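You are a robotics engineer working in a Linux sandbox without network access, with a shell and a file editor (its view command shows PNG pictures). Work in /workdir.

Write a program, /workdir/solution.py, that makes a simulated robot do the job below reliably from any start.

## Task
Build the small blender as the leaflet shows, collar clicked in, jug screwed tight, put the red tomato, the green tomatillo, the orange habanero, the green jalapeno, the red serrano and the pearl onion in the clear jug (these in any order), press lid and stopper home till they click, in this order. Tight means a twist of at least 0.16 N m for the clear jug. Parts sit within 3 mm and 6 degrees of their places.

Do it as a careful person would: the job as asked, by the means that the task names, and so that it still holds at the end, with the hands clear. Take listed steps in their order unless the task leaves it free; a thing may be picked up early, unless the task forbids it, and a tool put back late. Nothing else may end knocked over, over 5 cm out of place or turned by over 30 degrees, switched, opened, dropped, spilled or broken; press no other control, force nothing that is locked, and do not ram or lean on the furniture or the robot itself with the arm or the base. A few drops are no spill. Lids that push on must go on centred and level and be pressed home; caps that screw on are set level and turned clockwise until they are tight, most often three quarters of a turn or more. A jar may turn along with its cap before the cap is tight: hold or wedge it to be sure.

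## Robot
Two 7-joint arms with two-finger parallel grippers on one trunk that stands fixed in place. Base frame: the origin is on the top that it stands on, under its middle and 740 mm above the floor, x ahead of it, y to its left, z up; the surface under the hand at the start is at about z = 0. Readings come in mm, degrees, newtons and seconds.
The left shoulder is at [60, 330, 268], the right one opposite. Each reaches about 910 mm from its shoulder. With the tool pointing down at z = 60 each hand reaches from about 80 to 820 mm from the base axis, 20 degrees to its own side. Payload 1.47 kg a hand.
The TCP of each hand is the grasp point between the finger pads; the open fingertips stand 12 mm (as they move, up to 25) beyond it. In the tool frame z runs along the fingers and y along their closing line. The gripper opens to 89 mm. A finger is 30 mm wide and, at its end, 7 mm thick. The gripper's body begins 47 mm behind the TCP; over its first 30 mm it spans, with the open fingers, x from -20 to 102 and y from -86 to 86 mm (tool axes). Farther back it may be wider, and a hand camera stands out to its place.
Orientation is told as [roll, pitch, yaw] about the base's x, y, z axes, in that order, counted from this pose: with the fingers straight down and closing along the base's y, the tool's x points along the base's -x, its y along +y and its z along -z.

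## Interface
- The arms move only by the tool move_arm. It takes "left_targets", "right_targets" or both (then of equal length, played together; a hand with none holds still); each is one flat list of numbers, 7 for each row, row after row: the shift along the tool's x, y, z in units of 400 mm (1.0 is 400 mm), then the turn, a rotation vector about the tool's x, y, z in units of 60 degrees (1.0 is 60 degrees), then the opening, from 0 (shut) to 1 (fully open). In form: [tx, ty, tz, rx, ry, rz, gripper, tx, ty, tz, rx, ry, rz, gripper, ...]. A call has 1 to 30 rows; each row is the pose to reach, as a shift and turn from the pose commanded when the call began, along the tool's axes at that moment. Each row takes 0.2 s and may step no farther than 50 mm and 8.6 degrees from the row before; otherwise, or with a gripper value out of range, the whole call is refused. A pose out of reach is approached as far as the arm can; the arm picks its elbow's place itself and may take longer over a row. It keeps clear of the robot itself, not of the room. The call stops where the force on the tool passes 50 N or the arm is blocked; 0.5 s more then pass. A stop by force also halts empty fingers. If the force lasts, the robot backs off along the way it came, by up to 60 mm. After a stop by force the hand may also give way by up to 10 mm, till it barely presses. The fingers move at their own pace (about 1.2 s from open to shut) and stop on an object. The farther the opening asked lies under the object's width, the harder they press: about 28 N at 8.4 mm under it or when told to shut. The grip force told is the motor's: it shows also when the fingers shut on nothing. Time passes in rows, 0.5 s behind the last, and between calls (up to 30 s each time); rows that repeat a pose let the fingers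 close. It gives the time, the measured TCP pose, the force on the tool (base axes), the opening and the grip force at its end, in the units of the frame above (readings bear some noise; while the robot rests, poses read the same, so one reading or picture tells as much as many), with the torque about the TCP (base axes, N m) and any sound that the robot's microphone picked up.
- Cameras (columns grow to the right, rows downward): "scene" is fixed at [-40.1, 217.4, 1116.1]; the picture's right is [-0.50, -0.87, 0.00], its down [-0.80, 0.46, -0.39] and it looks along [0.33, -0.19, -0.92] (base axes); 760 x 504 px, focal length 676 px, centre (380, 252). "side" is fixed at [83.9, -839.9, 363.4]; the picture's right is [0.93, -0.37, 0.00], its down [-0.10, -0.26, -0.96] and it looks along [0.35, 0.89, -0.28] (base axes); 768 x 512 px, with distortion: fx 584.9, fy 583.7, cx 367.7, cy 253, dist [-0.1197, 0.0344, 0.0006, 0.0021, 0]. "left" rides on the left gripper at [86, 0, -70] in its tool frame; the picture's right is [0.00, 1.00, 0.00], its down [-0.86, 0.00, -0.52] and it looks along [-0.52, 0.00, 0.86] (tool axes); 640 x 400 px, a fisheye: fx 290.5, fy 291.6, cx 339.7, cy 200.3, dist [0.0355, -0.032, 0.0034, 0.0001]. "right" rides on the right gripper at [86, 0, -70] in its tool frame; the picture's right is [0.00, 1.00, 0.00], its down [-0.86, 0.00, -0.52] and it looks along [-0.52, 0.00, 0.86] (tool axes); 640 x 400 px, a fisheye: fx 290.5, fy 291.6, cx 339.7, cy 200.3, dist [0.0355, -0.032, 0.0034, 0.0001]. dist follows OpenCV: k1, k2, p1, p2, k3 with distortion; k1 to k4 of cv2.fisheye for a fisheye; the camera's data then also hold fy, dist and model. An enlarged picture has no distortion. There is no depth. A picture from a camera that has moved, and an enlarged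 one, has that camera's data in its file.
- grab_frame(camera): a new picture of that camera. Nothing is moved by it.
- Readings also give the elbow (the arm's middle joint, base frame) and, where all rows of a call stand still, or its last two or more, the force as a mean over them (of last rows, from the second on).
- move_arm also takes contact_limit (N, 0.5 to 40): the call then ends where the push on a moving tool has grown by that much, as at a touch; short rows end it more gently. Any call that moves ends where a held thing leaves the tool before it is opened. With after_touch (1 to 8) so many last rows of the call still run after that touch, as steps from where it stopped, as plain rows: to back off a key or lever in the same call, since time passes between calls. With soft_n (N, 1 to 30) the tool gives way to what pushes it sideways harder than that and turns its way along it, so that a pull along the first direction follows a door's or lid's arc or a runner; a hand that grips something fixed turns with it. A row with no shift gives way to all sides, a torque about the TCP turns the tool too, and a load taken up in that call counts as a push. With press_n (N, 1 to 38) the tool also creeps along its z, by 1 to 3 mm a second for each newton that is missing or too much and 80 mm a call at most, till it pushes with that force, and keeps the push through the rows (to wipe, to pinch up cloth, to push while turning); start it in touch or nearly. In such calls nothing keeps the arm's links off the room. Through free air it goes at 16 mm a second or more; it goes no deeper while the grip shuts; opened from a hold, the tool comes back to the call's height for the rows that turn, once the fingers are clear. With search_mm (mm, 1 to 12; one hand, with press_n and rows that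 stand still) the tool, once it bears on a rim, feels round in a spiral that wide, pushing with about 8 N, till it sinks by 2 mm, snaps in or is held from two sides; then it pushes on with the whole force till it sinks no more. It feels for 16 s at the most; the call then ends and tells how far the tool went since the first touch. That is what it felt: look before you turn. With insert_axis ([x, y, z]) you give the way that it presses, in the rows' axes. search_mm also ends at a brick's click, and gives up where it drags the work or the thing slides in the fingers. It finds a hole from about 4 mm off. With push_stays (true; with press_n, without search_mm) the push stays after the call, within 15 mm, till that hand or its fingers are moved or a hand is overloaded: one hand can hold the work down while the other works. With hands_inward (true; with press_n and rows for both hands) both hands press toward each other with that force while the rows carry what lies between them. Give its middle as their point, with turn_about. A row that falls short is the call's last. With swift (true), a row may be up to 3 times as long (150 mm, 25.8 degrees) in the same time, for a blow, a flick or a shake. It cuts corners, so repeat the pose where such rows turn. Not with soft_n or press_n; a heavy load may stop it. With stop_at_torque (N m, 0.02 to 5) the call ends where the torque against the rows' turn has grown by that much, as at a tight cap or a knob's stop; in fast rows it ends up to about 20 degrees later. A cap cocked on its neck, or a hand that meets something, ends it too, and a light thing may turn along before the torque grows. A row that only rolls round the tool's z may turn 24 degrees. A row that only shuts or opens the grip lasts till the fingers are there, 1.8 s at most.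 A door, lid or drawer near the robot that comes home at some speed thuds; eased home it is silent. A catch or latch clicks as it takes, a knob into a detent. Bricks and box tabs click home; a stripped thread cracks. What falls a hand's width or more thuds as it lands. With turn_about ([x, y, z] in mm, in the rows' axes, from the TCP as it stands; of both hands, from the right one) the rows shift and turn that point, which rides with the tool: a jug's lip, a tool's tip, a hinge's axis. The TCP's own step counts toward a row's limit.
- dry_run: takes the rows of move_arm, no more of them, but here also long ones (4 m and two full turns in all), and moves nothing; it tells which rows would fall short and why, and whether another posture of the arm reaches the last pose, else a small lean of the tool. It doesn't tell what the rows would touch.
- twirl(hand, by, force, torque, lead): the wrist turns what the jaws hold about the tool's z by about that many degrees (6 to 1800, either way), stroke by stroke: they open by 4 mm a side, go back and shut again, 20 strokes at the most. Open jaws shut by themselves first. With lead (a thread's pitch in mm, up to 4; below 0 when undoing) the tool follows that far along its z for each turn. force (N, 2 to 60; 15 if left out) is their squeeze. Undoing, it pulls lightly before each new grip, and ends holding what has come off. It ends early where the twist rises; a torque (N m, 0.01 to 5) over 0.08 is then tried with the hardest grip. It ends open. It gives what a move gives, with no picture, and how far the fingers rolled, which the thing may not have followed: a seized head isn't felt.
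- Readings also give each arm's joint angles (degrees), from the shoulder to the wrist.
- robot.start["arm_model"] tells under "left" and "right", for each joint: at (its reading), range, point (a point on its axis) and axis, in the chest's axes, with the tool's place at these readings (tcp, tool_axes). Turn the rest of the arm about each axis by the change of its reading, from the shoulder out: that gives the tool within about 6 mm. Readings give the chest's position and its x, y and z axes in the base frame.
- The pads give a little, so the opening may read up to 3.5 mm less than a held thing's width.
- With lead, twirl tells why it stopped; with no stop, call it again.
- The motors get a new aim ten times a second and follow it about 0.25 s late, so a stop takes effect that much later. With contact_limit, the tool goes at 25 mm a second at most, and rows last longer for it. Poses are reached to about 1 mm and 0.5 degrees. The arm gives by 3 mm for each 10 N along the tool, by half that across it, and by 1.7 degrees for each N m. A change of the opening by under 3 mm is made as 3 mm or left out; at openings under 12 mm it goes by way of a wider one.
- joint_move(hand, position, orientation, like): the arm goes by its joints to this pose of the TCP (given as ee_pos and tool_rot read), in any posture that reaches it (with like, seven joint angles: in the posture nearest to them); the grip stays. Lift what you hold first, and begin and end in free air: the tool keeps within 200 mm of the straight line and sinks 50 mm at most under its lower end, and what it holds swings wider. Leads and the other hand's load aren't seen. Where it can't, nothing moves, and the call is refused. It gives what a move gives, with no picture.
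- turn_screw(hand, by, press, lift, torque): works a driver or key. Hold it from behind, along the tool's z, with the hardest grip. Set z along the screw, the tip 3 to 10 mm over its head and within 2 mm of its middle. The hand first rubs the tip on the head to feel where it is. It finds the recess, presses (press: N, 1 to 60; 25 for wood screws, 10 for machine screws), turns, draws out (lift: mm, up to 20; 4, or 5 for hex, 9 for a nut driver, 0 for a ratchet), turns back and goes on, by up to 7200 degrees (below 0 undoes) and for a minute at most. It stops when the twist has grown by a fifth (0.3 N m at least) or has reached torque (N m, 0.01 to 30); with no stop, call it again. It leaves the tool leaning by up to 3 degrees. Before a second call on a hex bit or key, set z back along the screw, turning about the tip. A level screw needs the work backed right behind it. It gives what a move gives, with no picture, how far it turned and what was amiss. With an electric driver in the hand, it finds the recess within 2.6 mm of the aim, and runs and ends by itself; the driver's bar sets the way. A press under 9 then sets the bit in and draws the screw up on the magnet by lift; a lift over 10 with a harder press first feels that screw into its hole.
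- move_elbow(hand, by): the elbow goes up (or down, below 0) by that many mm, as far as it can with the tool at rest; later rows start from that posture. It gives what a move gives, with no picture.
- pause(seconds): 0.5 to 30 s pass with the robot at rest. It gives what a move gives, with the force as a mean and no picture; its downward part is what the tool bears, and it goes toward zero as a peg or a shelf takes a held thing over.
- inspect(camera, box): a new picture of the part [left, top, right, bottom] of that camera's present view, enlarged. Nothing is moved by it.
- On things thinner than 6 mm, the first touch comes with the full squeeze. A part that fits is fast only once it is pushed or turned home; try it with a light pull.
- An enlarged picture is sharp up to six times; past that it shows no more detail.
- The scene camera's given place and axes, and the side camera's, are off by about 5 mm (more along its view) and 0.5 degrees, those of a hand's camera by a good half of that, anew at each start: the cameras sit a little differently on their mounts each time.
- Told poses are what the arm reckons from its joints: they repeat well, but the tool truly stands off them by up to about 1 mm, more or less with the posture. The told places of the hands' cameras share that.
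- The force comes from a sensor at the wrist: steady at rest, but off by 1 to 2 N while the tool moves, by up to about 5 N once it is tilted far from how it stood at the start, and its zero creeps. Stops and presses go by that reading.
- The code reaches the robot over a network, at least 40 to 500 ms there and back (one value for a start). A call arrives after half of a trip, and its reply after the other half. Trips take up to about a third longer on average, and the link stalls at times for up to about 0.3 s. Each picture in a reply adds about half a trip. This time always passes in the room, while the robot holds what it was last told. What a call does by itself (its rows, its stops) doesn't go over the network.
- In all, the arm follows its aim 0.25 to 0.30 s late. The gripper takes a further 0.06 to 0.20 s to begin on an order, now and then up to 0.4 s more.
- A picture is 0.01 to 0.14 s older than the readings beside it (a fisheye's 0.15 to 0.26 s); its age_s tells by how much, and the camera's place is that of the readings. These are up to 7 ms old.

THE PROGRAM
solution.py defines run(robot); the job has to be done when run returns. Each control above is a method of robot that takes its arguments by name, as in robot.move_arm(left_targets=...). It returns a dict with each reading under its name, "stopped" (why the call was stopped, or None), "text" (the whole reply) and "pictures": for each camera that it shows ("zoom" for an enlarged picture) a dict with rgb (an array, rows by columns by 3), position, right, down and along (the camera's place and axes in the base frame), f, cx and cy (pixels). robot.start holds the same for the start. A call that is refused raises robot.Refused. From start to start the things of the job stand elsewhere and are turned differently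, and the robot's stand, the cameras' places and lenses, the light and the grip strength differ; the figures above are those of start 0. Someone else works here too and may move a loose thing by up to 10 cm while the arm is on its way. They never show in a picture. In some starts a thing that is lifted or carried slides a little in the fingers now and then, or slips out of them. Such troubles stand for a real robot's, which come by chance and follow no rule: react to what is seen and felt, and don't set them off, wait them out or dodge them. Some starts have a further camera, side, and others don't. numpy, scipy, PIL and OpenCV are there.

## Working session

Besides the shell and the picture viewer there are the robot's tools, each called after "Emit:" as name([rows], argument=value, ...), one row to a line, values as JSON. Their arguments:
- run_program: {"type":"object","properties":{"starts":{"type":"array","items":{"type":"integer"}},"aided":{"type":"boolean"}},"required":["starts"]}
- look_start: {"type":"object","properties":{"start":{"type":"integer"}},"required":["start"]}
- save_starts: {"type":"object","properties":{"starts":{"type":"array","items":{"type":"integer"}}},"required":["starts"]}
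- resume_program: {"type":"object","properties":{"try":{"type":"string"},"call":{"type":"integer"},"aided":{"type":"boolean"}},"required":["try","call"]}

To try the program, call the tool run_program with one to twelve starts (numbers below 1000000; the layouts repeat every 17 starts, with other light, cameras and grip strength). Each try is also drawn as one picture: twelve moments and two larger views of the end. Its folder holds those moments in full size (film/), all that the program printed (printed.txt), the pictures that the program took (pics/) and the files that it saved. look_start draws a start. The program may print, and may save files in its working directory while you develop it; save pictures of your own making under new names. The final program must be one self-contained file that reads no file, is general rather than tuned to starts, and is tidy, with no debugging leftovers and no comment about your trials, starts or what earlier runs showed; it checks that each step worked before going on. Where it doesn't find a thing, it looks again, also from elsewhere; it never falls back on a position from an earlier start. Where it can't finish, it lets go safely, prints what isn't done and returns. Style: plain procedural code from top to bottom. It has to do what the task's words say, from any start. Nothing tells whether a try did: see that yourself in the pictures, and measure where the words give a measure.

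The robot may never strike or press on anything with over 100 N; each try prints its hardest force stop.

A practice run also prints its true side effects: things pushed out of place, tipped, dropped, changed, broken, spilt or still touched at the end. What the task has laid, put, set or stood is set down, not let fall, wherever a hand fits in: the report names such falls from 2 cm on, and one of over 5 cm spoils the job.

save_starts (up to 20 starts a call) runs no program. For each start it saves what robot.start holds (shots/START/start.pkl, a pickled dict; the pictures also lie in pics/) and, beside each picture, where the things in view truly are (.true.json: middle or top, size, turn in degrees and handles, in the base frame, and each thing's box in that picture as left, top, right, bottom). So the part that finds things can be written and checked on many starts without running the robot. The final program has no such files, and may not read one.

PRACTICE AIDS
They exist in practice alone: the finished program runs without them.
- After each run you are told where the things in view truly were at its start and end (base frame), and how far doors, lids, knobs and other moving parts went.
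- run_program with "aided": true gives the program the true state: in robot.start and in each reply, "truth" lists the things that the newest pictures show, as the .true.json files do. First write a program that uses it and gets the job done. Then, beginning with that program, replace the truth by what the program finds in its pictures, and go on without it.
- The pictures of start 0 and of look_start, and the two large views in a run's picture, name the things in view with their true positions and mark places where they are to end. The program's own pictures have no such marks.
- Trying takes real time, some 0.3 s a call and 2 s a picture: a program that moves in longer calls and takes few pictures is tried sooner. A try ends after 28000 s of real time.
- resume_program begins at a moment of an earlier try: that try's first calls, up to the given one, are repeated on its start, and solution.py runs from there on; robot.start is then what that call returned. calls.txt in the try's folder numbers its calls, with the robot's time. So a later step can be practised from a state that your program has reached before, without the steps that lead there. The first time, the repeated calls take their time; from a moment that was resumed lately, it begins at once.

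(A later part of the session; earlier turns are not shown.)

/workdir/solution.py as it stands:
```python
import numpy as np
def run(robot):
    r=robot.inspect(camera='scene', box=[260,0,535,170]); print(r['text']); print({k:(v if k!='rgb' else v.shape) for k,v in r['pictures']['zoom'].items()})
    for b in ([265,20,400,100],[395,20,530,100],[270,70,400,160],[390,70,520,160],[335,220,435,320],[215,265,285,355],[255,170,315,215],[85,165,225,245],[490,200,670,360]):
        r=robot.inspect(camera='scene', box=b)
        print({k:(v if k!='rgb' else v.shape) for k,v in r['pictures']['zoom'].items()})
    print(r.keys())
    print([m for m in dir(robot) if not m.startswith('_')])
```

View /workdir/my/a.png

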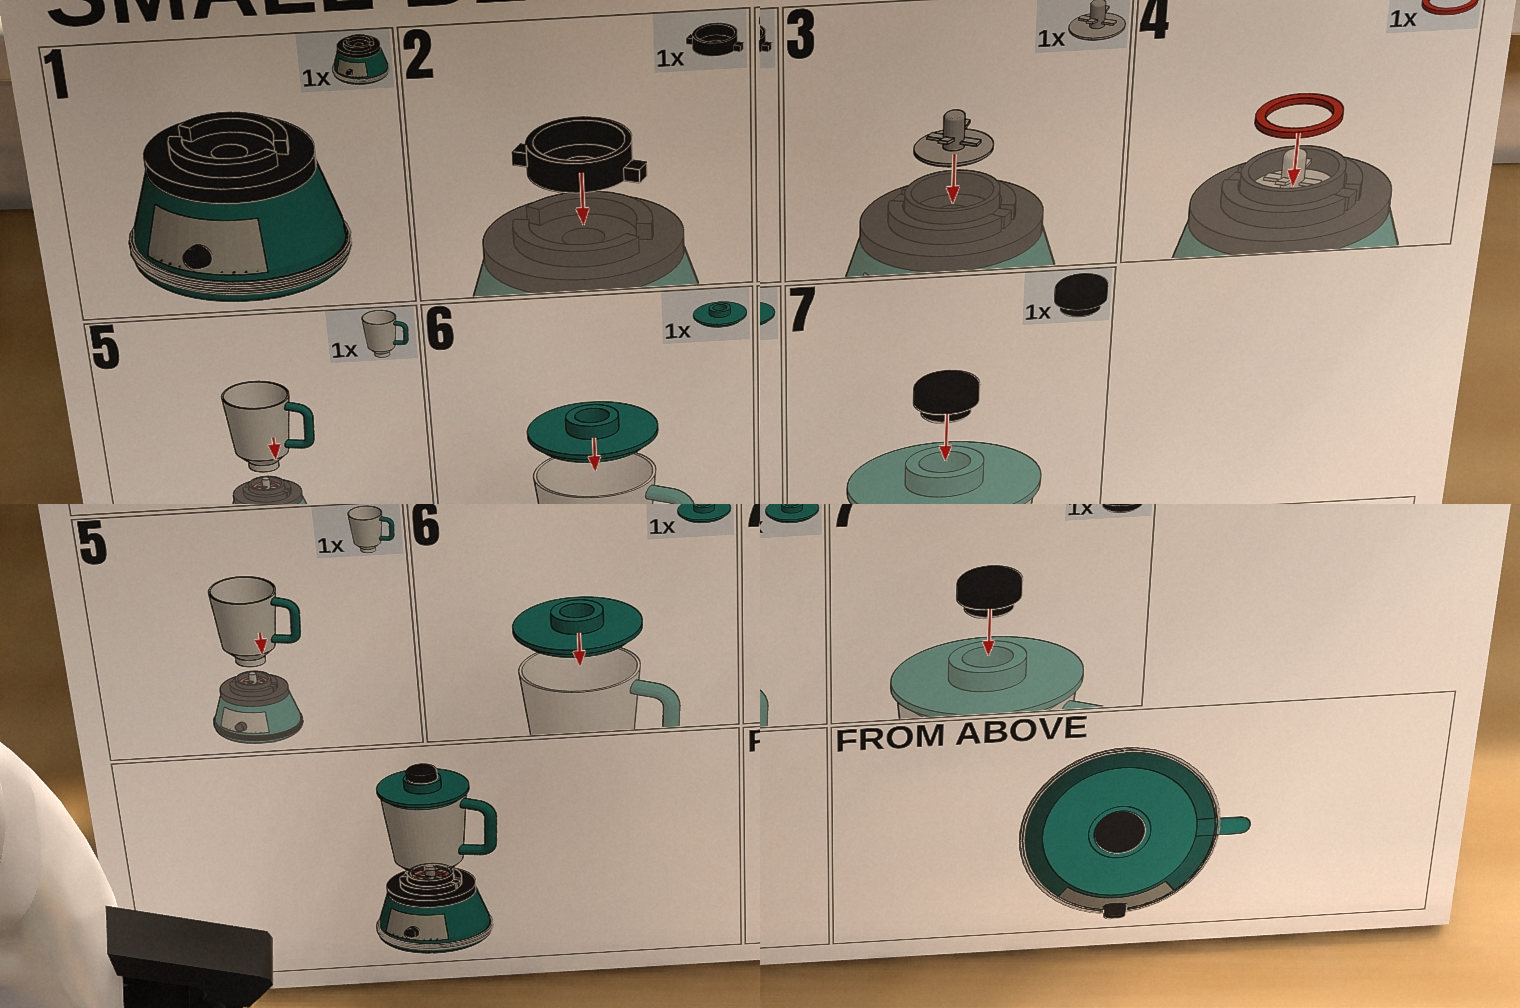

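View /workdir/my/b.png

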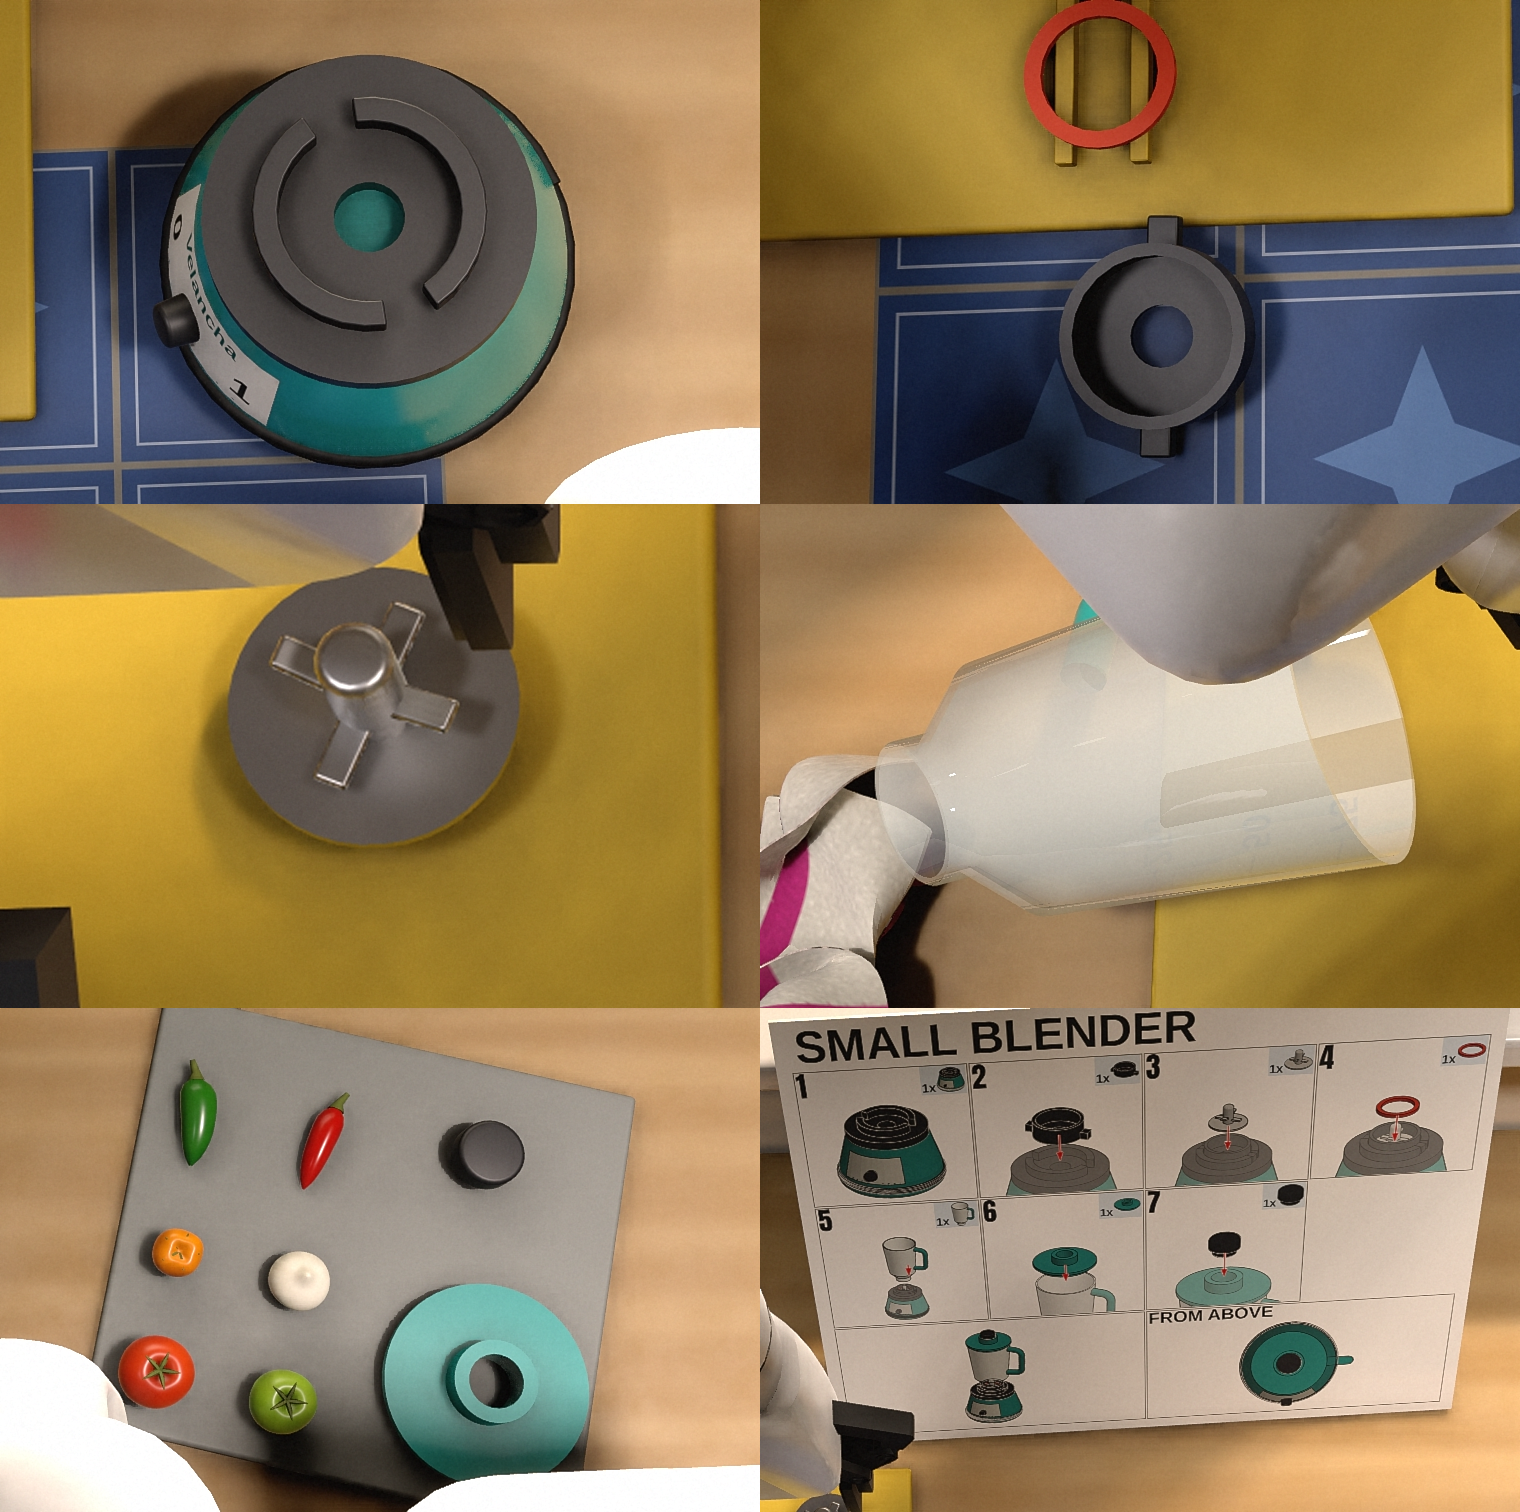

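```bash
cd /workdir; mkdir -p dev; cat > dev/lib0.py <<'E'
import time, pickle, os
import numpy as np, cv2
from scipy.spatial.transform import Rotation as Rot
np.set_printoptions(precision=2, suppress=True, linewidth=200)
R0=np.diag([-1.,1,-1])
S={'r':None,'robot':None,'open':{'left':1.0,'right':1.0}}
def init(robot):
    S['robot']=robot; S['r']=robot.start
    for h in ('left','right'):
        if h+'_grip_width' in robot.start:
            S['open'][h]=min(1,robot.start[h+'_grip_width']/88.8) if robot.start[h+'_grasp_force']<5 else 0
def pose(h):
    r=S['r']
    return np.array(r[h+'_ee_pos'],float), Rot.from_euler('xyz',r[h+'_tool_rot'],degrees=True).as_matrix()@R0
def rz(a): return Rot.from_euler('z',a,degrees=True).as_matrix()
def rot(axis,a): return Rot.from_rotvec(np.array(axis,float)/np.linalg.norm(axis)*np.radians(a)).as_matrix()
def down(yaw=0,pitch=0): return rz(yaw)@rot([0,1,0],pitch)@R0
def call(name,**k):
    r=getattr(S['robot'],name)(**k)
    if 'left_ee_pos' in r: S['r']=r
    return r
def brief(h,tag=''):
    r=S['r']
    extra=[l for l in r['text'].split('\n') if not l.startswith(('left_','right_','chest','time_s'))]
    print(f"{tag} t={r['time_s']} {h} p={r[h+'_ee_pos']} r={r[h+'_tool_rot']} F={r[h+'_contact_force']} T={r[h+'_ft_torque']} w={r[h+'_grip_width']} g={r[h+'_grasp_force']} stop={r['stopped']}",[e[:200] for e in extra])
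def move(h,p=None,R=None,g=None,step=40,turn=7,hold=0,**k):
    p0,Q=pose(h)
    p=p0 if p is None else np.array(p,float); R=Q if R is None else R
    if g is not None: S['open'][h]=g
    d=Q.T@(p-p0); w=Rot.from_matrix(Q.T@R).as_rotvec(degrees=True)
    n=int(max(1,np.ceil(np.linalg.norm(d)/step),np.ceil(np.linalg.norm(w)/turn)))
    if n+hold>30:
        f=0.5
        move(h,p0+f*(p-p0),Q@Rot.from_rotvec(f*w,degrees=True).as_matrix(),g,step,turn,0,**k)
        if S['r']['stopped']: return S['r']
        return move(h,p,R,g,step,turn,hold,**k)
    rows=[]
    for i in list(range(1,n+1))+[n]*hold:
        rows+=list(d*i/n/400)+list(w*i/n/60)+[S['open'][h]]
    return call('move_arm',**{h+'_targets':[float(x) for x in rows]},**k)
def grip(h,mm):
    S['open'][h]=float(np.clip(mm/88.8,0,1))
    return call('move_arm',**{h+'_targets':[0,0,0,0,0,0,S['open'][h]]})
def truth(r=None):
    r=r or S['r']
    t=r.get('truth')
    return {x['name']:x for x in (t['things'] if isinstance(t,dict) else t)} if t else {}
def project(c,P):
    P=np.asarray(P,float)-c['position']
    x,y,z=P@c['right'],P@c['down'],P@c['along']
    f,fy=c['f'],c.get('fy',c['f'])
    if c.get('model')=='fisheye':
        r=np.hypot(x,y)+1e-9; t=np.arctan2(r,z); k=c['dist']
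        s=t*(1+k[0]*t**2+k[1]*t**4+k[2]*t**6+k[3]*t**8)/r
        x,y=x*s,y*s
    else:
        x,y=x/z,y/z
        if c.get('model')=='radial':
            k=c['dist']; r2=x*x+y*y; s=1+k[0]*r2+k[1]*r2**2+k[4]*r2**3
            x,y=x*s+2*k[2]*x*y+k[3]*(r2+2*x*x),y*s+k[2]*(r2+2*y*y)+2*k[3]*x*y
    return np.stack([c['cx']+f*x,c['cy']+fy*y],-1)
def frame(cam):
    r=call('grab_frame',camera=cam)
    return r['pictures'][cam],r
def zoom(cam,c,P,rad):
    P=np.array(P,float)
    uv=project(c,np.array([P+rad*(a*c['right']+b*c['down']) for a in(-1,1) for b in (-1,1)]))
    H,W=c['rgb'].shape[:2]
    box=[max(0,uv[:,0].min()),max(0,uv[:,1].min()),min(W,uv[:,0].max()),min(H,uv[:,1].max())]
    r=call('inspect',camera=cam,box=[int(round(b)) for b in box])
    return r['pictures']['zoom']
def tip(w): return 12+np.sqrt(55**2-(35.465-(88.8-w)/2)**2)-42.04
E
cat > dev/e1.py <<'E'
def run(robot):
    init(robot)
    print(os.getcwd(), os.listdir('.'), os.path.exists('/workdir/dev'))
    T=truth(robot.start); print(type(robot.start['truth']), list(T))
    t=time.time()
    r=move('left',[380,60,260],down(0)); print(time.time()-t, r['text'], r.keys(), list(r['pictures']), list(truth(r)))
    t=time.time()
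    c,r=frame('left'); print(time.time()-t, r['text'], r.keys(), list(truth(r)))
    J=np.array(T['clear jug']['centre'])
    t=time.time()
    z=zoom('left',c,J,110); print(time.time()-t,{k:(v if k!='rgb' else v.shape) for k,v in z.items()})
    move('left',J+[0,0,200],down(0,-20)); brief('left')
    c,r=frame('left'); z=zoom('left',c,J,100)
    move('left',J+[-120,0,90],down(0,-60)); brief('left')
    c,r=frame('left'); z=zoom('left',c,J,100)
    move('left',J+[0,-130,140],down(90,-50)); brief('left')
    c,r=frame('left'); z=zoom('left',c,J,100)
    move('left',[400,50,200],down(0,0)); brief('left')
    c,r=frame('side')
    for n,rad in (('teal motor unit',80),('steel rotor',40),('clear jug',100),('teal jug lid',65),('black lid stopper',30),('black jug collar',45)):
        zoom('side',c,T[n]['centre'],rad)
    r=call('dry_run',left_targets=[0,0,0.1,0,0,0,1, 2,0,0,0,0,0,1]); print(r['text'], r.keys())
E
cat > mk.sh <<'E'
#!/bin/bash
cd /workdir; cat dev/lib0.py dev/$1.py > solution.py
E
chmod +x mk.sh; ./mk.sh e1
cat > dev/mont.py <<'E'
import sys,glob,cv2,numpy as np
# usage: mont.py out cols width files...
out,cols,w=sys.argv[1],int(sys.argv[2]),int(sys.argv[3])
ims=[]
for f in sys.argv[4:]:
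    i=cv2.imread(f); h=int(w*2/3)
    s=min(w/i.shape[1],h/i.shape[0]); i=cv2.resize(i,None,fx=s,fy=s,interpolation=cv2.INTER_AREA)
    c=np.zeros((h,w,3),np.uint8); c[:i.shape[0],:i.shape[1]]=i[:h,:w]
    cv2.putText(c,'/'.join(f.split('/')[-3:]).replace('pics/','').replace('.png',''),(3,12),0,0.42,(0,255,255),1); ims.append(c)
while len(ims)%cols: ims.append(np.zeros_like(ims[0]))
cv2.imwrite(out,np.vstack([np.hstack(ims[i:i+cols]) for i in range(0,len(ims),cols)]))
E
```

```text
(no output)
```

Emit:
run_program(starts=[1], aided=true)

```text
start 1: the program ran to its end; ended at 19 s after 21 calls; force stops 0; side effects: none; picture: runs/003_start1/film.png
truly, at the start (base frame, mm): teal motor unit middle [402.0, -176.0, 52.0], turned 10.0 degrees; steel rotor middle [468.0, 58.0, 27.0], turned 179.0 degrees; red gasket middle [295.0, 72.0, 18.0], turned -89.0 degrees; black jug collar middle [203.0, 32.0, 10.0], turned -56.0 degrees; clear jug middle [456.0, 194.0, 44.0], turned -78.0 degrees; red tomato middle [264.0, -424.0, 26.0], turned 103.0 degrees; mini jug top [494.0, 225.0, 50.0], turned -78.0 degrees; green tomatillo middle [232.0, -488.0, 23.0], turned 103.0 degrees; orange habanero middle [326.0, -455.0, 23.0], turned 103.0 degrees; green jalapeno middle [399.0, -491.0, 16.0], turned 161.0 degrees; red serrano middle [368.0, -555.0, 14.0], turned 142.0 degrees; pearl onion middle [295.0, -519.0, 24.0], turned 63.0 degrees; teal jug lid middle [214.0, -603.0, 22.0], turned -117.0 degrees; black lid stopper middle [339.0, -644.0, 20.0], turned -117.0 degrees; blender leaflet middle [630.0, -158.0, 133.0], turned -90.0 degrees; yellow prep board middle [376.0, 88.0, 10.0], turned -89.0 degrees
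truly, at the end (base frame, mm): teal motor unit middle [402.0, -176.0, 52.0], turned 10.0 degrees; steel rotor middle [468.0, 58.0, 27.0], turned 179.0 degrees; red gasket middle [295.0, 72.0, 18.0], turned -89.0 degrees; black jug collar middle [203.0, 32.0, 10.0], turned -56.0 degrees; clear jug middle [456.0, 194.0, 44.0], turned -78.0 degrees; red tomato middle [264.0, -424.0, 26.0], turned 103.0 degrees; mini jug top [494.0, 225.0, 50.0], turned -78.0 degrees; green tomatillo middle [232.0, -488.0, 23.0], turned 103.0 degrees; orange habanero middle [326.0, -455.0, 23.0], turned 103.0 degrees; green jalapeno middle [399.0, -491.0, 16.0], turned 161.0 degrees; red serrano middle [368.0, -555.0, 14.0], turned 142.0 degrees; pearl onion middle [295.0, -519.0, 24.0], turned 63.0 degrees; teal jug lid middle [214.0, -603.0, 22.0], turned -117.0 degrees; black lid stopper middle [339.0, -644.0, 20.0], turned -117.0 degrees; yellow prep board middle [376.0, 88.0, 10.0], turned -89.0 degrees; blender leaflet middle [630.0, -158.0, 133.0], turned -90.0 degrees
05.0, 564.1]
left joints allow a turn about the tool's z of: [30.0, -360.0]
chest position: [0.1, 0.1, 268.1]
chest axes: [[1.0, 0.0001, 0.0], [-0.0001, 1.0, 0.0], [0.0, 0.0, 1.0]] dict_keys(['stopped', 'text', 'time_s', 'left_ee_pos', 'left_tool_rot', 'left_contact_force', 'left_ft_torque', 'left_grip_width', 'left_grasp_force', 'left_joint angles', 'left_elbow', 'right_ee_pos', 'right_tool_rot', 'right_contact_force', 'right_ft_torque', 'right_grip_width', 'right_grasp_force', 'right_joint angles', 'right_elbow', "left joints allow a turn about the tool's z of", 'chest position', 'chest axes', 'truth', 'pictures']) [] ['teal motor unit', 'steel rotor', 'red gasket', 'black jug collar', 'clear jug', 'red tomato',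 'mini jug', 'green tomatillo', 'orange habanero', 'green jalapeno', 'red serrano', 'pearl onion', 'teal jug lid', 'black lid stopper', 'yellow prep board', 'blender leaflet']
1.7144057750701904 taken dict_keys(['stopped', 'text', 'taken', 'truth', 'pictures']) ['teal motor unit', 'steel rotor', 'red gasket', 'black jug collar', 'clear jug', 'red tomato', 'mini jug', 'green tomatillo', 'orange habanero', 'green jalapeno', 'red serrano', 'pearl onion', 'teal jug lid', 'black lid stopper', 'yellow prep board', 'blender leaflet']
1.7322041988372803 {'position': array([294.6,  59.1, 330.1]), 'right': array([-0.,  1.,  0.]), 'down': array([0.86, 0.  , 0.52]), 'along': array([ 0.52,  0.  , -0.86]), 'f': 827.1, 'cx': -22.7, 'cy': 348.6, 'age_s': 0.195, 'rgb': (640, 640, 3)}
 t=4.0 left p=[457.1, 193.8, 245.2] r=[-0.2, -19.8, -0.1] F=[0.4, 0.6, 0.0] T=[-0.09, 0.05, -0.03] w=88.8 g=0.1 stop=None ["left joints allow a turn about the tool's z of: [60.0, -360.0]"]
 t=7.4 left p=[336.4, 194.2, 133.0] r=[0.9, -60.2, -0.8] F=[-0.4, 0.3, -0.3] T=[-0.07, -0.02, -0.08] w=88.8 g=0.1 stop=None ["left joints allow a turn about the tool's z of: [20.0, -210.0]"]
 t=11.6 left p=[455.7, 63.7, 184.4] r=[-0.2, -49.8, 90.3] F=[0.5, 0.2, 0.4] T=[-0.04, 0.06, 0.07] w=88.8 g=0.2 stop=None ["left joints allow a turn about the tool's z of: [160.0, -210.0]"]
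 t=16.2 left p=[399.6, 49.8, 200.6] r=[0.1, -0.1, 0.1] F=[0.3, 0.2, 0.1] T=[-0.03, 0.04, 0.0] w=88.8 g=0.1 stop=None ["left joints allow a turn about the tool's z of: [30.0, -360.0]"]
left hand would fall short: row 2 (row 2: the arm would meet the robot's body; short by 418.0 mm and 0.0 degrees; another posture of the arm reaches the last pose) dict_keys(['stopped', 'text', 'left hand would fall short', 'truth', 'pictures'])
```

```bash
cd /workdir; head -c 500 runs/003_start1/printed.txt; ls runs/003_start1/pics/*.png; P=runs/003_start1/pics; python3 dev/mont.py my/a.png 2 760 $P/002_zoom.png $P/004_zoom.png $P/006_zoom.png $P/008_zoom.png $P/005_left.png $P/007_left.png; python3 dev/mont.py my/b.png 2 760 $P/01[0-5]_zoom.png
```

```text
/workdir/runs/003_start1 ['.link', 'solution.py', 'printed.txt', 'pics'] True
<class 'list'> ['teal motor unit', 'steel rotor', 'red gasket', 'black jug collar', 'clear jug', 'red tomato', 'mini jug', 'green tomatillo', 'orange habanero', 'green jalapeno', 'red serrano', 'pearl onion', 'teal jug lid', 'black lid stopper', 'blender leaflet', 'yellow prep board']
2.7093844413757324 time_s: 1.7
left_ee_pos: [379.5, 60.7, 259.6]
left_tool_rot: [-0.1, 0.0, 0.1]
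left_contact_force: [0.4, 0.1, -0.2]
leruns/003_start1/pics/000_left.png
runs/003_start1/pics/000_right.png
runs/003_start1/pics/000_scene.png
runs/003_start1/pics/000_side.png
runs/003_start1/pics/002_left.png
runs/003_start1/pics/003_zoom.png
runs/003_start1/pics/005_left.png
runs/003_start1/pics/006_zoom.png
runs/003_start1/pics/009_left.png
runs/003_start1/pics/010_zoom.png
runs/003_start1/pics/012_left.png
runs/003_start1/pics/013_zoom.png
runs/003_start1/pics/016_side.png
runs/003_start1/pics/017_zoom.png
runs/003_start1/pics/018_zoom.png
runs/003_start1/pics/019_zoom.png
runs/003_start1/pics/020_zoom.png
runs/003_start1/pics/021_zoom.png
runs/003_start1/pics/022_zoom.png[ WARN:0@0.007] global loadsave.cpp:275 findDecoder imread_('runs/003_start1/pics/002_zoom.png'): can't open/read file: check file path/integrity
Traceback (most recent call last):
  File "/workdir/dev/mont.py", line 7, in <module>
    s=min(w/i.shape[1],h/i.shape[0]); i=cv2.resize(i,None,fx=s,fy=s,interpolation=cv2.INTER_AREA)
            ^^^^^^^
AttributeError: 'NoneType' object has no attribute 'shape'
```

View /workdir/my/a.png

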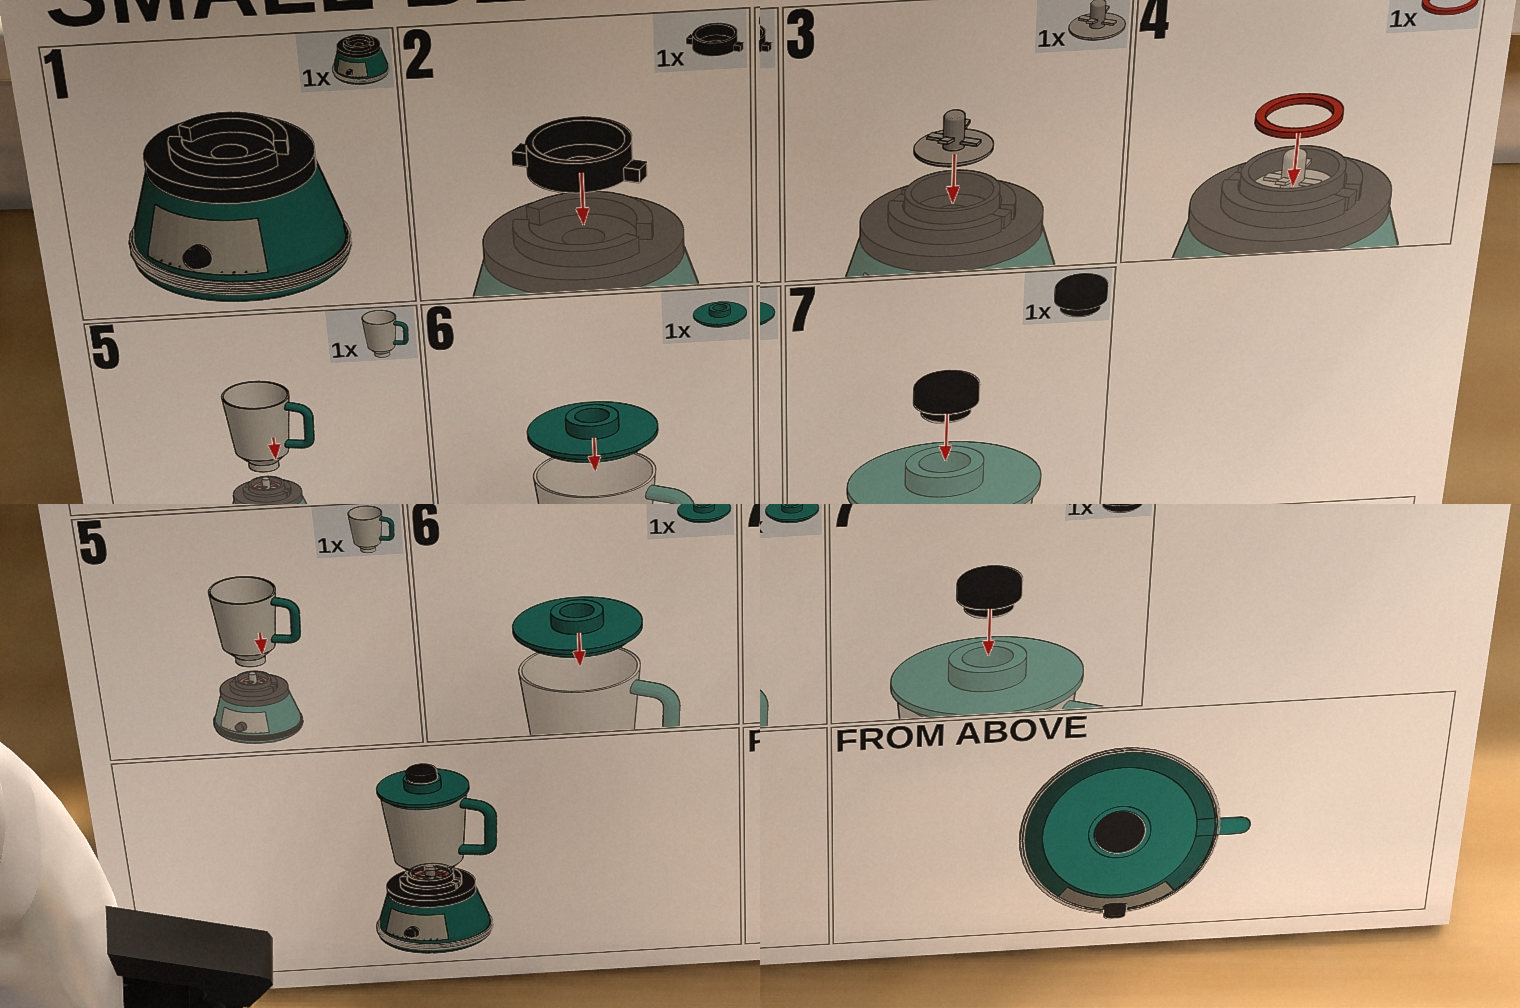

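View /workdir/my/b.png

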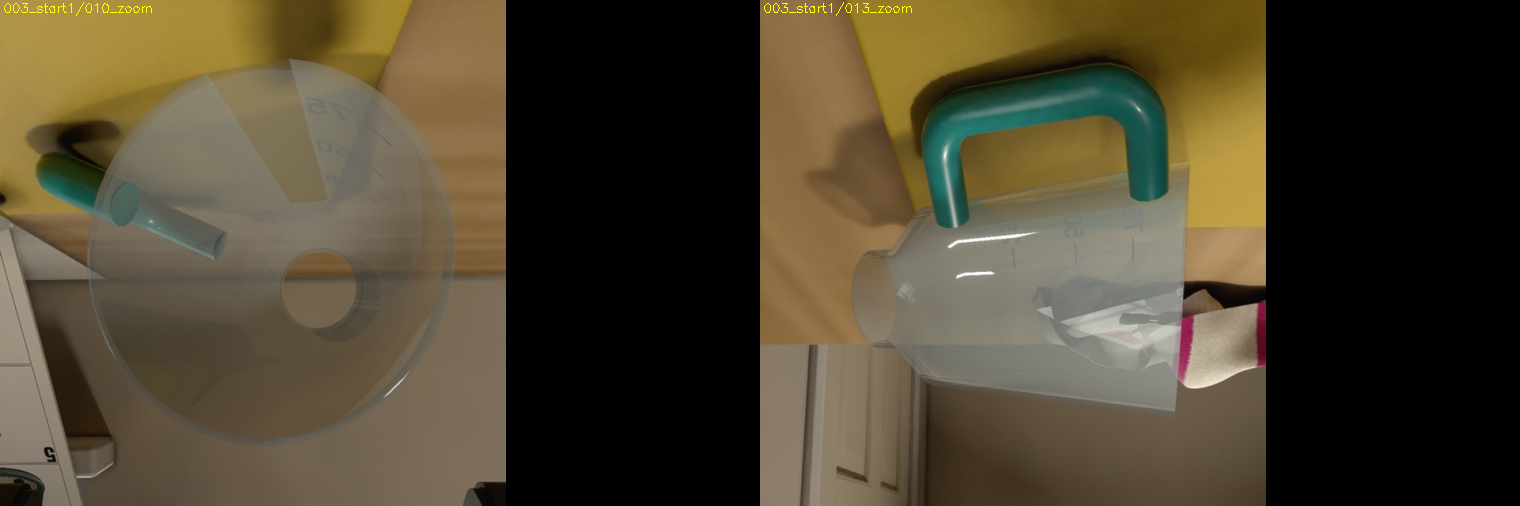

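```bash
cd /workdir; P=runs/003_start1/pics; python3 dev/mont.py my/a.png 3 510 $P/003_zoom.png $P/006_zoom.png $P/005_left.png $P/01[7-9]_zoom.png $P/02[0-2]_zoom.png; cat $P/0{03,06,10,13}_zoom.json
```

```text
{"position": [294.6, 59.1, 330.1], "right": [-0.0018, 1.0, 0.0006], "down": [0.8559, 0.0012, 0.5171], "along": [0.5171, 0.0015, -0.856], "f": 827.1, "cx": -22.7, "cy": 348.6, "age_s": 0.195}{"position": [352.6, 192.4, 282.1], "right": [0.0012, 1.0, -0.0004], "down": [0.6299, -0.0004, 0.7766], "along": [0.7766, -0.0012, -0.6299], "f": 614.3, "cx": 314.4, "cy": 612.1, "age_s": 0.193}{"position": [233.0, 193.1, 93.9], "right": [-0.001, 1.0, 0.0077], "down": [-0.0207, -0.0077, 0.9998], "along": [0.9998, 0.0007, 0.0207], "f": 634.1, "cx": 318.8, "cy": 478.9, "age_s": 0.173}{"position": [457.3, -45.1, 164.0], "right": [-1.0, -0.0014, -0.0033], "down": [-0.0035, 0.1556, 0.9878], "along": [-0.0009, 0.9878, -0.1556], "f": 714.1, "cx": 315.7, "cy": 551.4, "age_s": 0.177}
```

View /workdir/my/a.png

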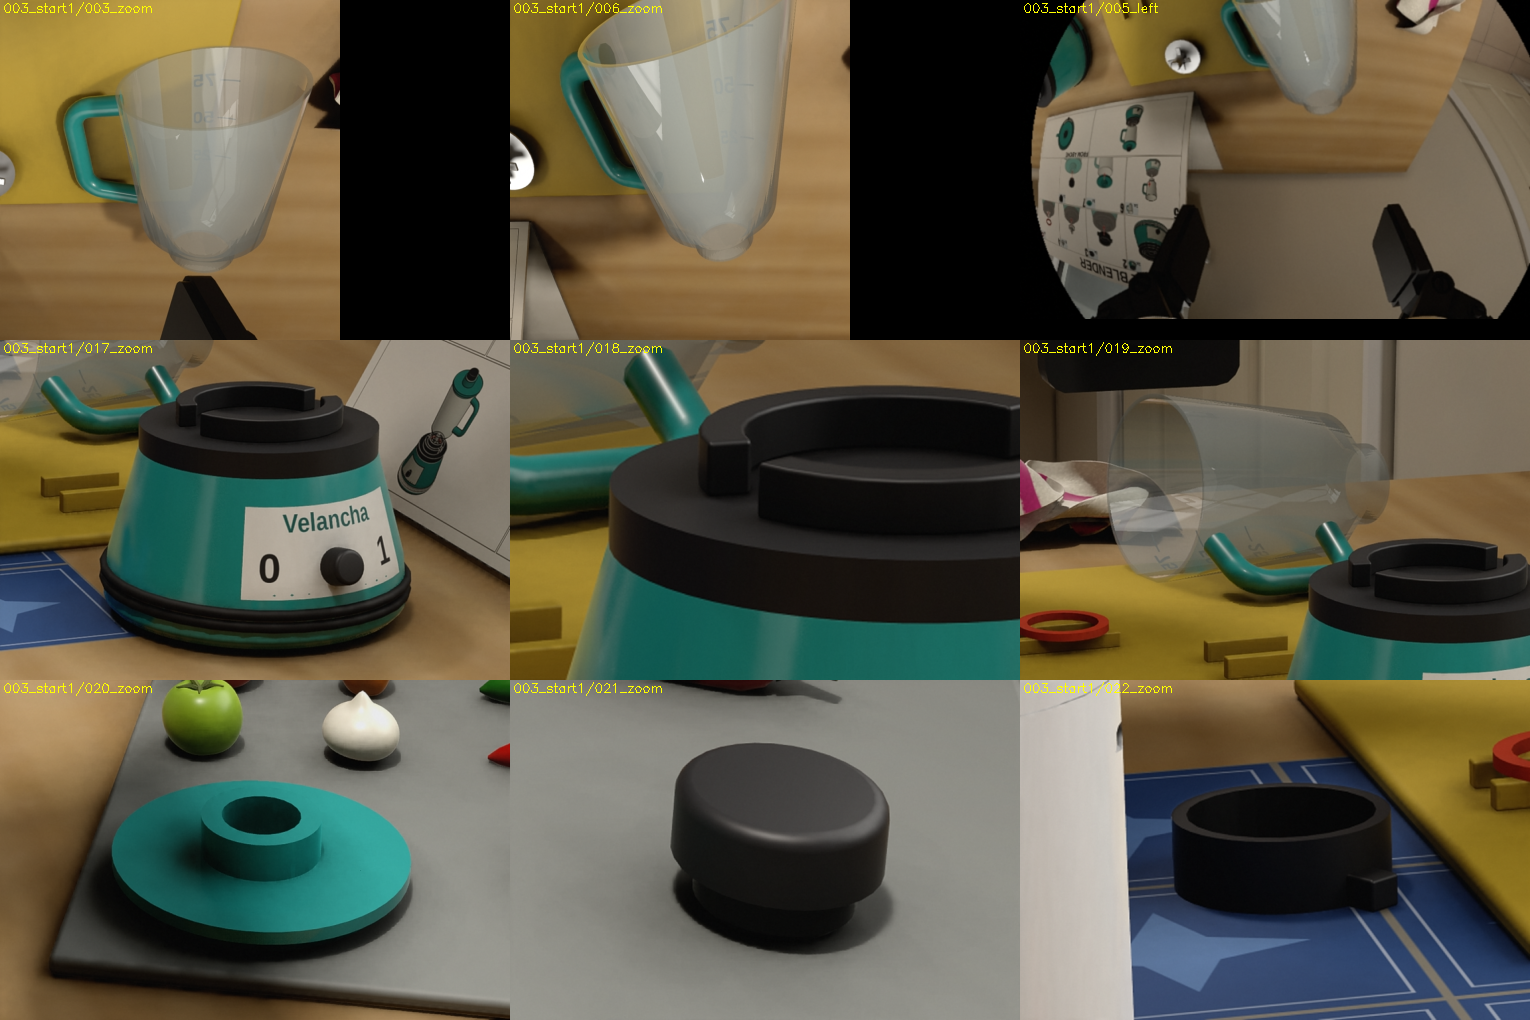

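```bash
cd /workdir; cat >> dev/lib0.py <<'E'
def fk(model,q):
    R=np.eye(3); t=np.zeros(3); pts=[]; axes=[]
    for a0,p,ax,a in zip(model['at'],model['point'],model['axis'],q):
        p=np.array(p); ax=np.array(ax)/np.linalg.norm(ax)
        pts.append(R@p+t); axes.append(R@ax)
        Q=Rot.from_rotvec(ax*np.radians(a-a0)).as_matrix()
        t=t+R@(p-Q@p); R=R@Q
    off=np.array([0,0,268.])
    return R@np.array(model['tcp'])+t+off, R@np.array(model['tool_axes']).T, np.array(pts)+off, np.array(axes)
def rpy(R): return [float(a) for a in Rot.from_matrix(R@R0).as_euler('xyz',degrees=True)]
E
cat > dev/k1.py <<'E'
exec(open('/workdir/dev/lib0.py').read())
for s in (0,1,7):
  st=pickle.load(open(f'shots/{s}/start.pkl','rb'))
  for h in ('left','right'):
    m=st['arm_model'][h]
    print(s,h,m['at'])
    p,R,pts,ax=fk(m,[0]*7); print(p,np.round(rpy(R),1)); 
    if s==0: print(np.hstack([pts,ax]))
E
python3 dev/k1.py
```

```text
0 left [81.83, -49.17, -43.98, 123.85, -32.05, 95.14, -133.47]
[ -40.96  329.94 1150.39] [-180.   -0.   -0.]
[[  60.    330.    268.      0.      0.     -1.  ]
 [  60.    330.    268.      0.      1.      0.  ]
 [  59.99  330.01  561.06    0.     -0.     -1.  ]
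 [ 112.51  329.99  561.05    0.      1.     -0.  ]
 [  35.05  330.    903.61   -0.      0.     -1.  ]
 [  35.05  330.    903.61    0.      1.     -0.  ]
 [ -40.92  330.01 1000.59    0.      0.     -1.  ]]
0 right [47.37, -14.68, -9.0, 106.85, -2.25, 87.59, -141.18]
[ -41.06 -329.92 1150.35] [-180.   -0.    0.]
[[  60.   -330.    268.      0.      0.      1.  ]
 [  60.   -330.    268.      0.      1.      0.  ]
 [  60.03 -329.97  561.06   -0.      0.      1.  ]
 [ 112.48 -330.    561.03   -0.      1.     -0.  ]
 [  34.97 -330.02  903.56   -0.      0.      1.  ]
 [  34.97 -330.02  903.56   -0.      1.     -0.  ]
 [ -41.02 -329.99 1000.55   -0.     -0.      1.  ]]
1 left [25.98, 17.45, 16.03, 81.33, -4.78, 81.91, -137.95]
[ -40.93  330.01 1150.31] [-180.    0.   -0.]
1 right [-76.07, -15.42, -7.85, 120.15, -2.18, 75.15, 96.85]
[ -40.91 -329.93 1150.29] [-180.    0.   -0.]
7 left [48.62, -4.39, 6.06, 95.84, 0.51, 88.51, -125.34]
[ -40.97  330.05 1150.3 ] [-180.   -0.   -0.]
7 right [-86.76, -15.24, -1.01, 120.21, -0.32, 75.07, 92.32]
[ -41.07 -329.95 1150.23] [180.  -0.  -0.]
```

```bash
cd /workdir; cat >> dev/lib0.py <<'E'
SH={'left':np.array([60,330,268.]),'right':np.array([60,-330,268.])}
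def wrap(a): return (a+180)%360-180
def azim(h,p): return np.degrees(np.arctan2(p[1]-SH[h][1],p[0]-SH[h][0]))
def follow(h,poses,g=None,**k):
    if g is not None: S['open'][h]=g
    i=0
    while i<len(poses):
        p0,Q=pose(h); rows=[]
        for p,R in poses[i:i+30]:
            w=Rot.from_matrix(Q.T@R).as_rotvec(degrees=True)
            if np.linalg.norm(w)>160: break
            rows+=list(Q.T@(p-p0)/400)+list(w/60)+[S['open'][h]]; i+=1
        r=call('move_arm',**{h+'_targets':[float(x) for x in rows]},**k)
        if r['stopped']: return r
    return r
def ypr(h):
    p,R=pose(h); y=R[:,1]
    yaw=np.degrees(np.arctan2(-y[0],y[1])); Q=rz(-yaw)@R@R0
    return yaw,np.degrees(np.arctan2(Q[0,2],Q[0,0]))
def travel(h,p,yaw,pitch=0,g=None):
    p=np.array(p,float); p0,R=pose(h); y0,pi0=ypr(h)
    a0,a1=azim(h,p0),azim(h,p)
    r0,r1=np.linalg.norm((p0-SH[h])[:2]),np.linalg.norm((p-SH[h])[:2])
    s0=wrap(y0-a0-180); j7=S['r'][h+'_joint angles'][6]*(1 if h=='right' else -1)
    if abs(s0)>120 and s0*j7>0: s0-=360*np.sign(s0)
    s1=wrap(yaw-a1-180)
    n=int(max(1,np.ceil(max(np.linalg.norm([r1-r0,max(r0,r1)*np.radians(a1-a0),p[2]-p0[2]])/40,np.hypot(s1+a1-s0-a0,pitch-pi0)/7))))
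    P=[]
    for t in np.arange(1,n+1)/n:
        a=a0+t*(a1-a0); r=r0+t*(r1-r0)
        P.append((np.array([SH[h][0]+r*np.cos(np.radians(a)),SH[h][1]+r*np.sin(np.radians(a)),p0[2]+t*(p[2]-p0[2])]),down(a+180+s0+t*(s1-s0),pi0+t*(pitch-pi0))))
    return follow(h,P,g)
def shift(h,d,**k): return move(h,pose(h)[0]+np.array(d,float),**k)
def still(h,n,**k): return call('move_arm',**{h+'_targets':[0,0,0,0,0,0,S['open'][h]]*n},**k)
def near_yaw(h,p,yaw,per): 
    c=azim(h,p)+180
    return c+(yaw-c+per/2)%per-per/2
def tr(*names):
    T=truth()
    for n in names:
        if n in T: print('   TRUE',n,T[n]['centre'],T[n]['yaw'],T[n]['tilt'],T[n]['foot_top_z'])
        else: print('   TRUE',n,'-')
def hzoom(h,P,rad):
    p,R=pose(h)
    c=dict(position=p+R@[86,0,-70],right=R[:,1],down=R@[-.856,0,-.517],along=R@[-.517,0,.856],f=290.5,fy=291.6,cx=339.7,cy=200.3,dist=[0.0355,-0.032,0.0034,0.0001],model='fisheye',rgb=np.zeros((400,640,3)))
    return zoom(h,c,P,rad)
E
cat > dev/e2.py <<'E'
def run(robot):
    init(robot); T=truth(robot.start); h='left'; side=robot.start['pictures']['side']
    m=T['teal motor unit']; M=np.array(m['centre'])+rz(m['yaw'])@[0,3.5,0]; M[2]=103
    for yaw in (40,130,220):
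        travel(h,M+[0,0,70],yaw); brief(h,'look'); print(S['r']['left_joint angles'])
        hzoom(h,M,65)
    c=T['black jug collar']; C=np.array(c['centre']); top=c['foot_top_z'][1]
    y=near_yaw(h,C,c['yaw'],180)
    travel(h,[C[0],C[1],180],y,g=76/88.8); move(h,[C[0],C[1],80]); hzoom(h,C,50)
    move(h,[C[0],C[1],top-7+tip(58)],down(y),step=15); brief(h,'down')
    grip(h,0); brief(h,'grip')
    shift(h,[0,0,150]); brief(h,'lift'); hzoom(h,pose(h)[0]-[0,0,20],50); tr('black jug collar')
    y=near_yaw(h,M,m['yaw'],180)
    travel(h,[M[0],M[1],180],y); move(h,[M[0],M[1],103+13+tip(58)+5],down(y)); brief(h,'above')
    hzoom(h,M,55); zoom('side',side,M+[0,0,20],70); tr('black jug collar','teal motor unit')
    shift(h,[0,0,-25],step=3,contact_limit=5); brief(h,'touch'); tr('black jug collar')
    still(h,5,press_n=10,search_mm=4); brief(h,'search'); tr('black jug collar')
    still(h,10,press_n=36); brief(h,'press'); tr('black jug collar','teal motor unit')
    zoom('side',side,M+[0,0,20],70)
    shift(h,[0,0,0.5]); brief(h,'pull'); shift(h,[0,0,1]); brief(h,'pull')
    grip(h,70); shift(h,[0,0,60]); hzoom(h,M,55); tr('black jug collar','teal motor unit')
E
./mk.sh e2
```

```text
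(no output)
```

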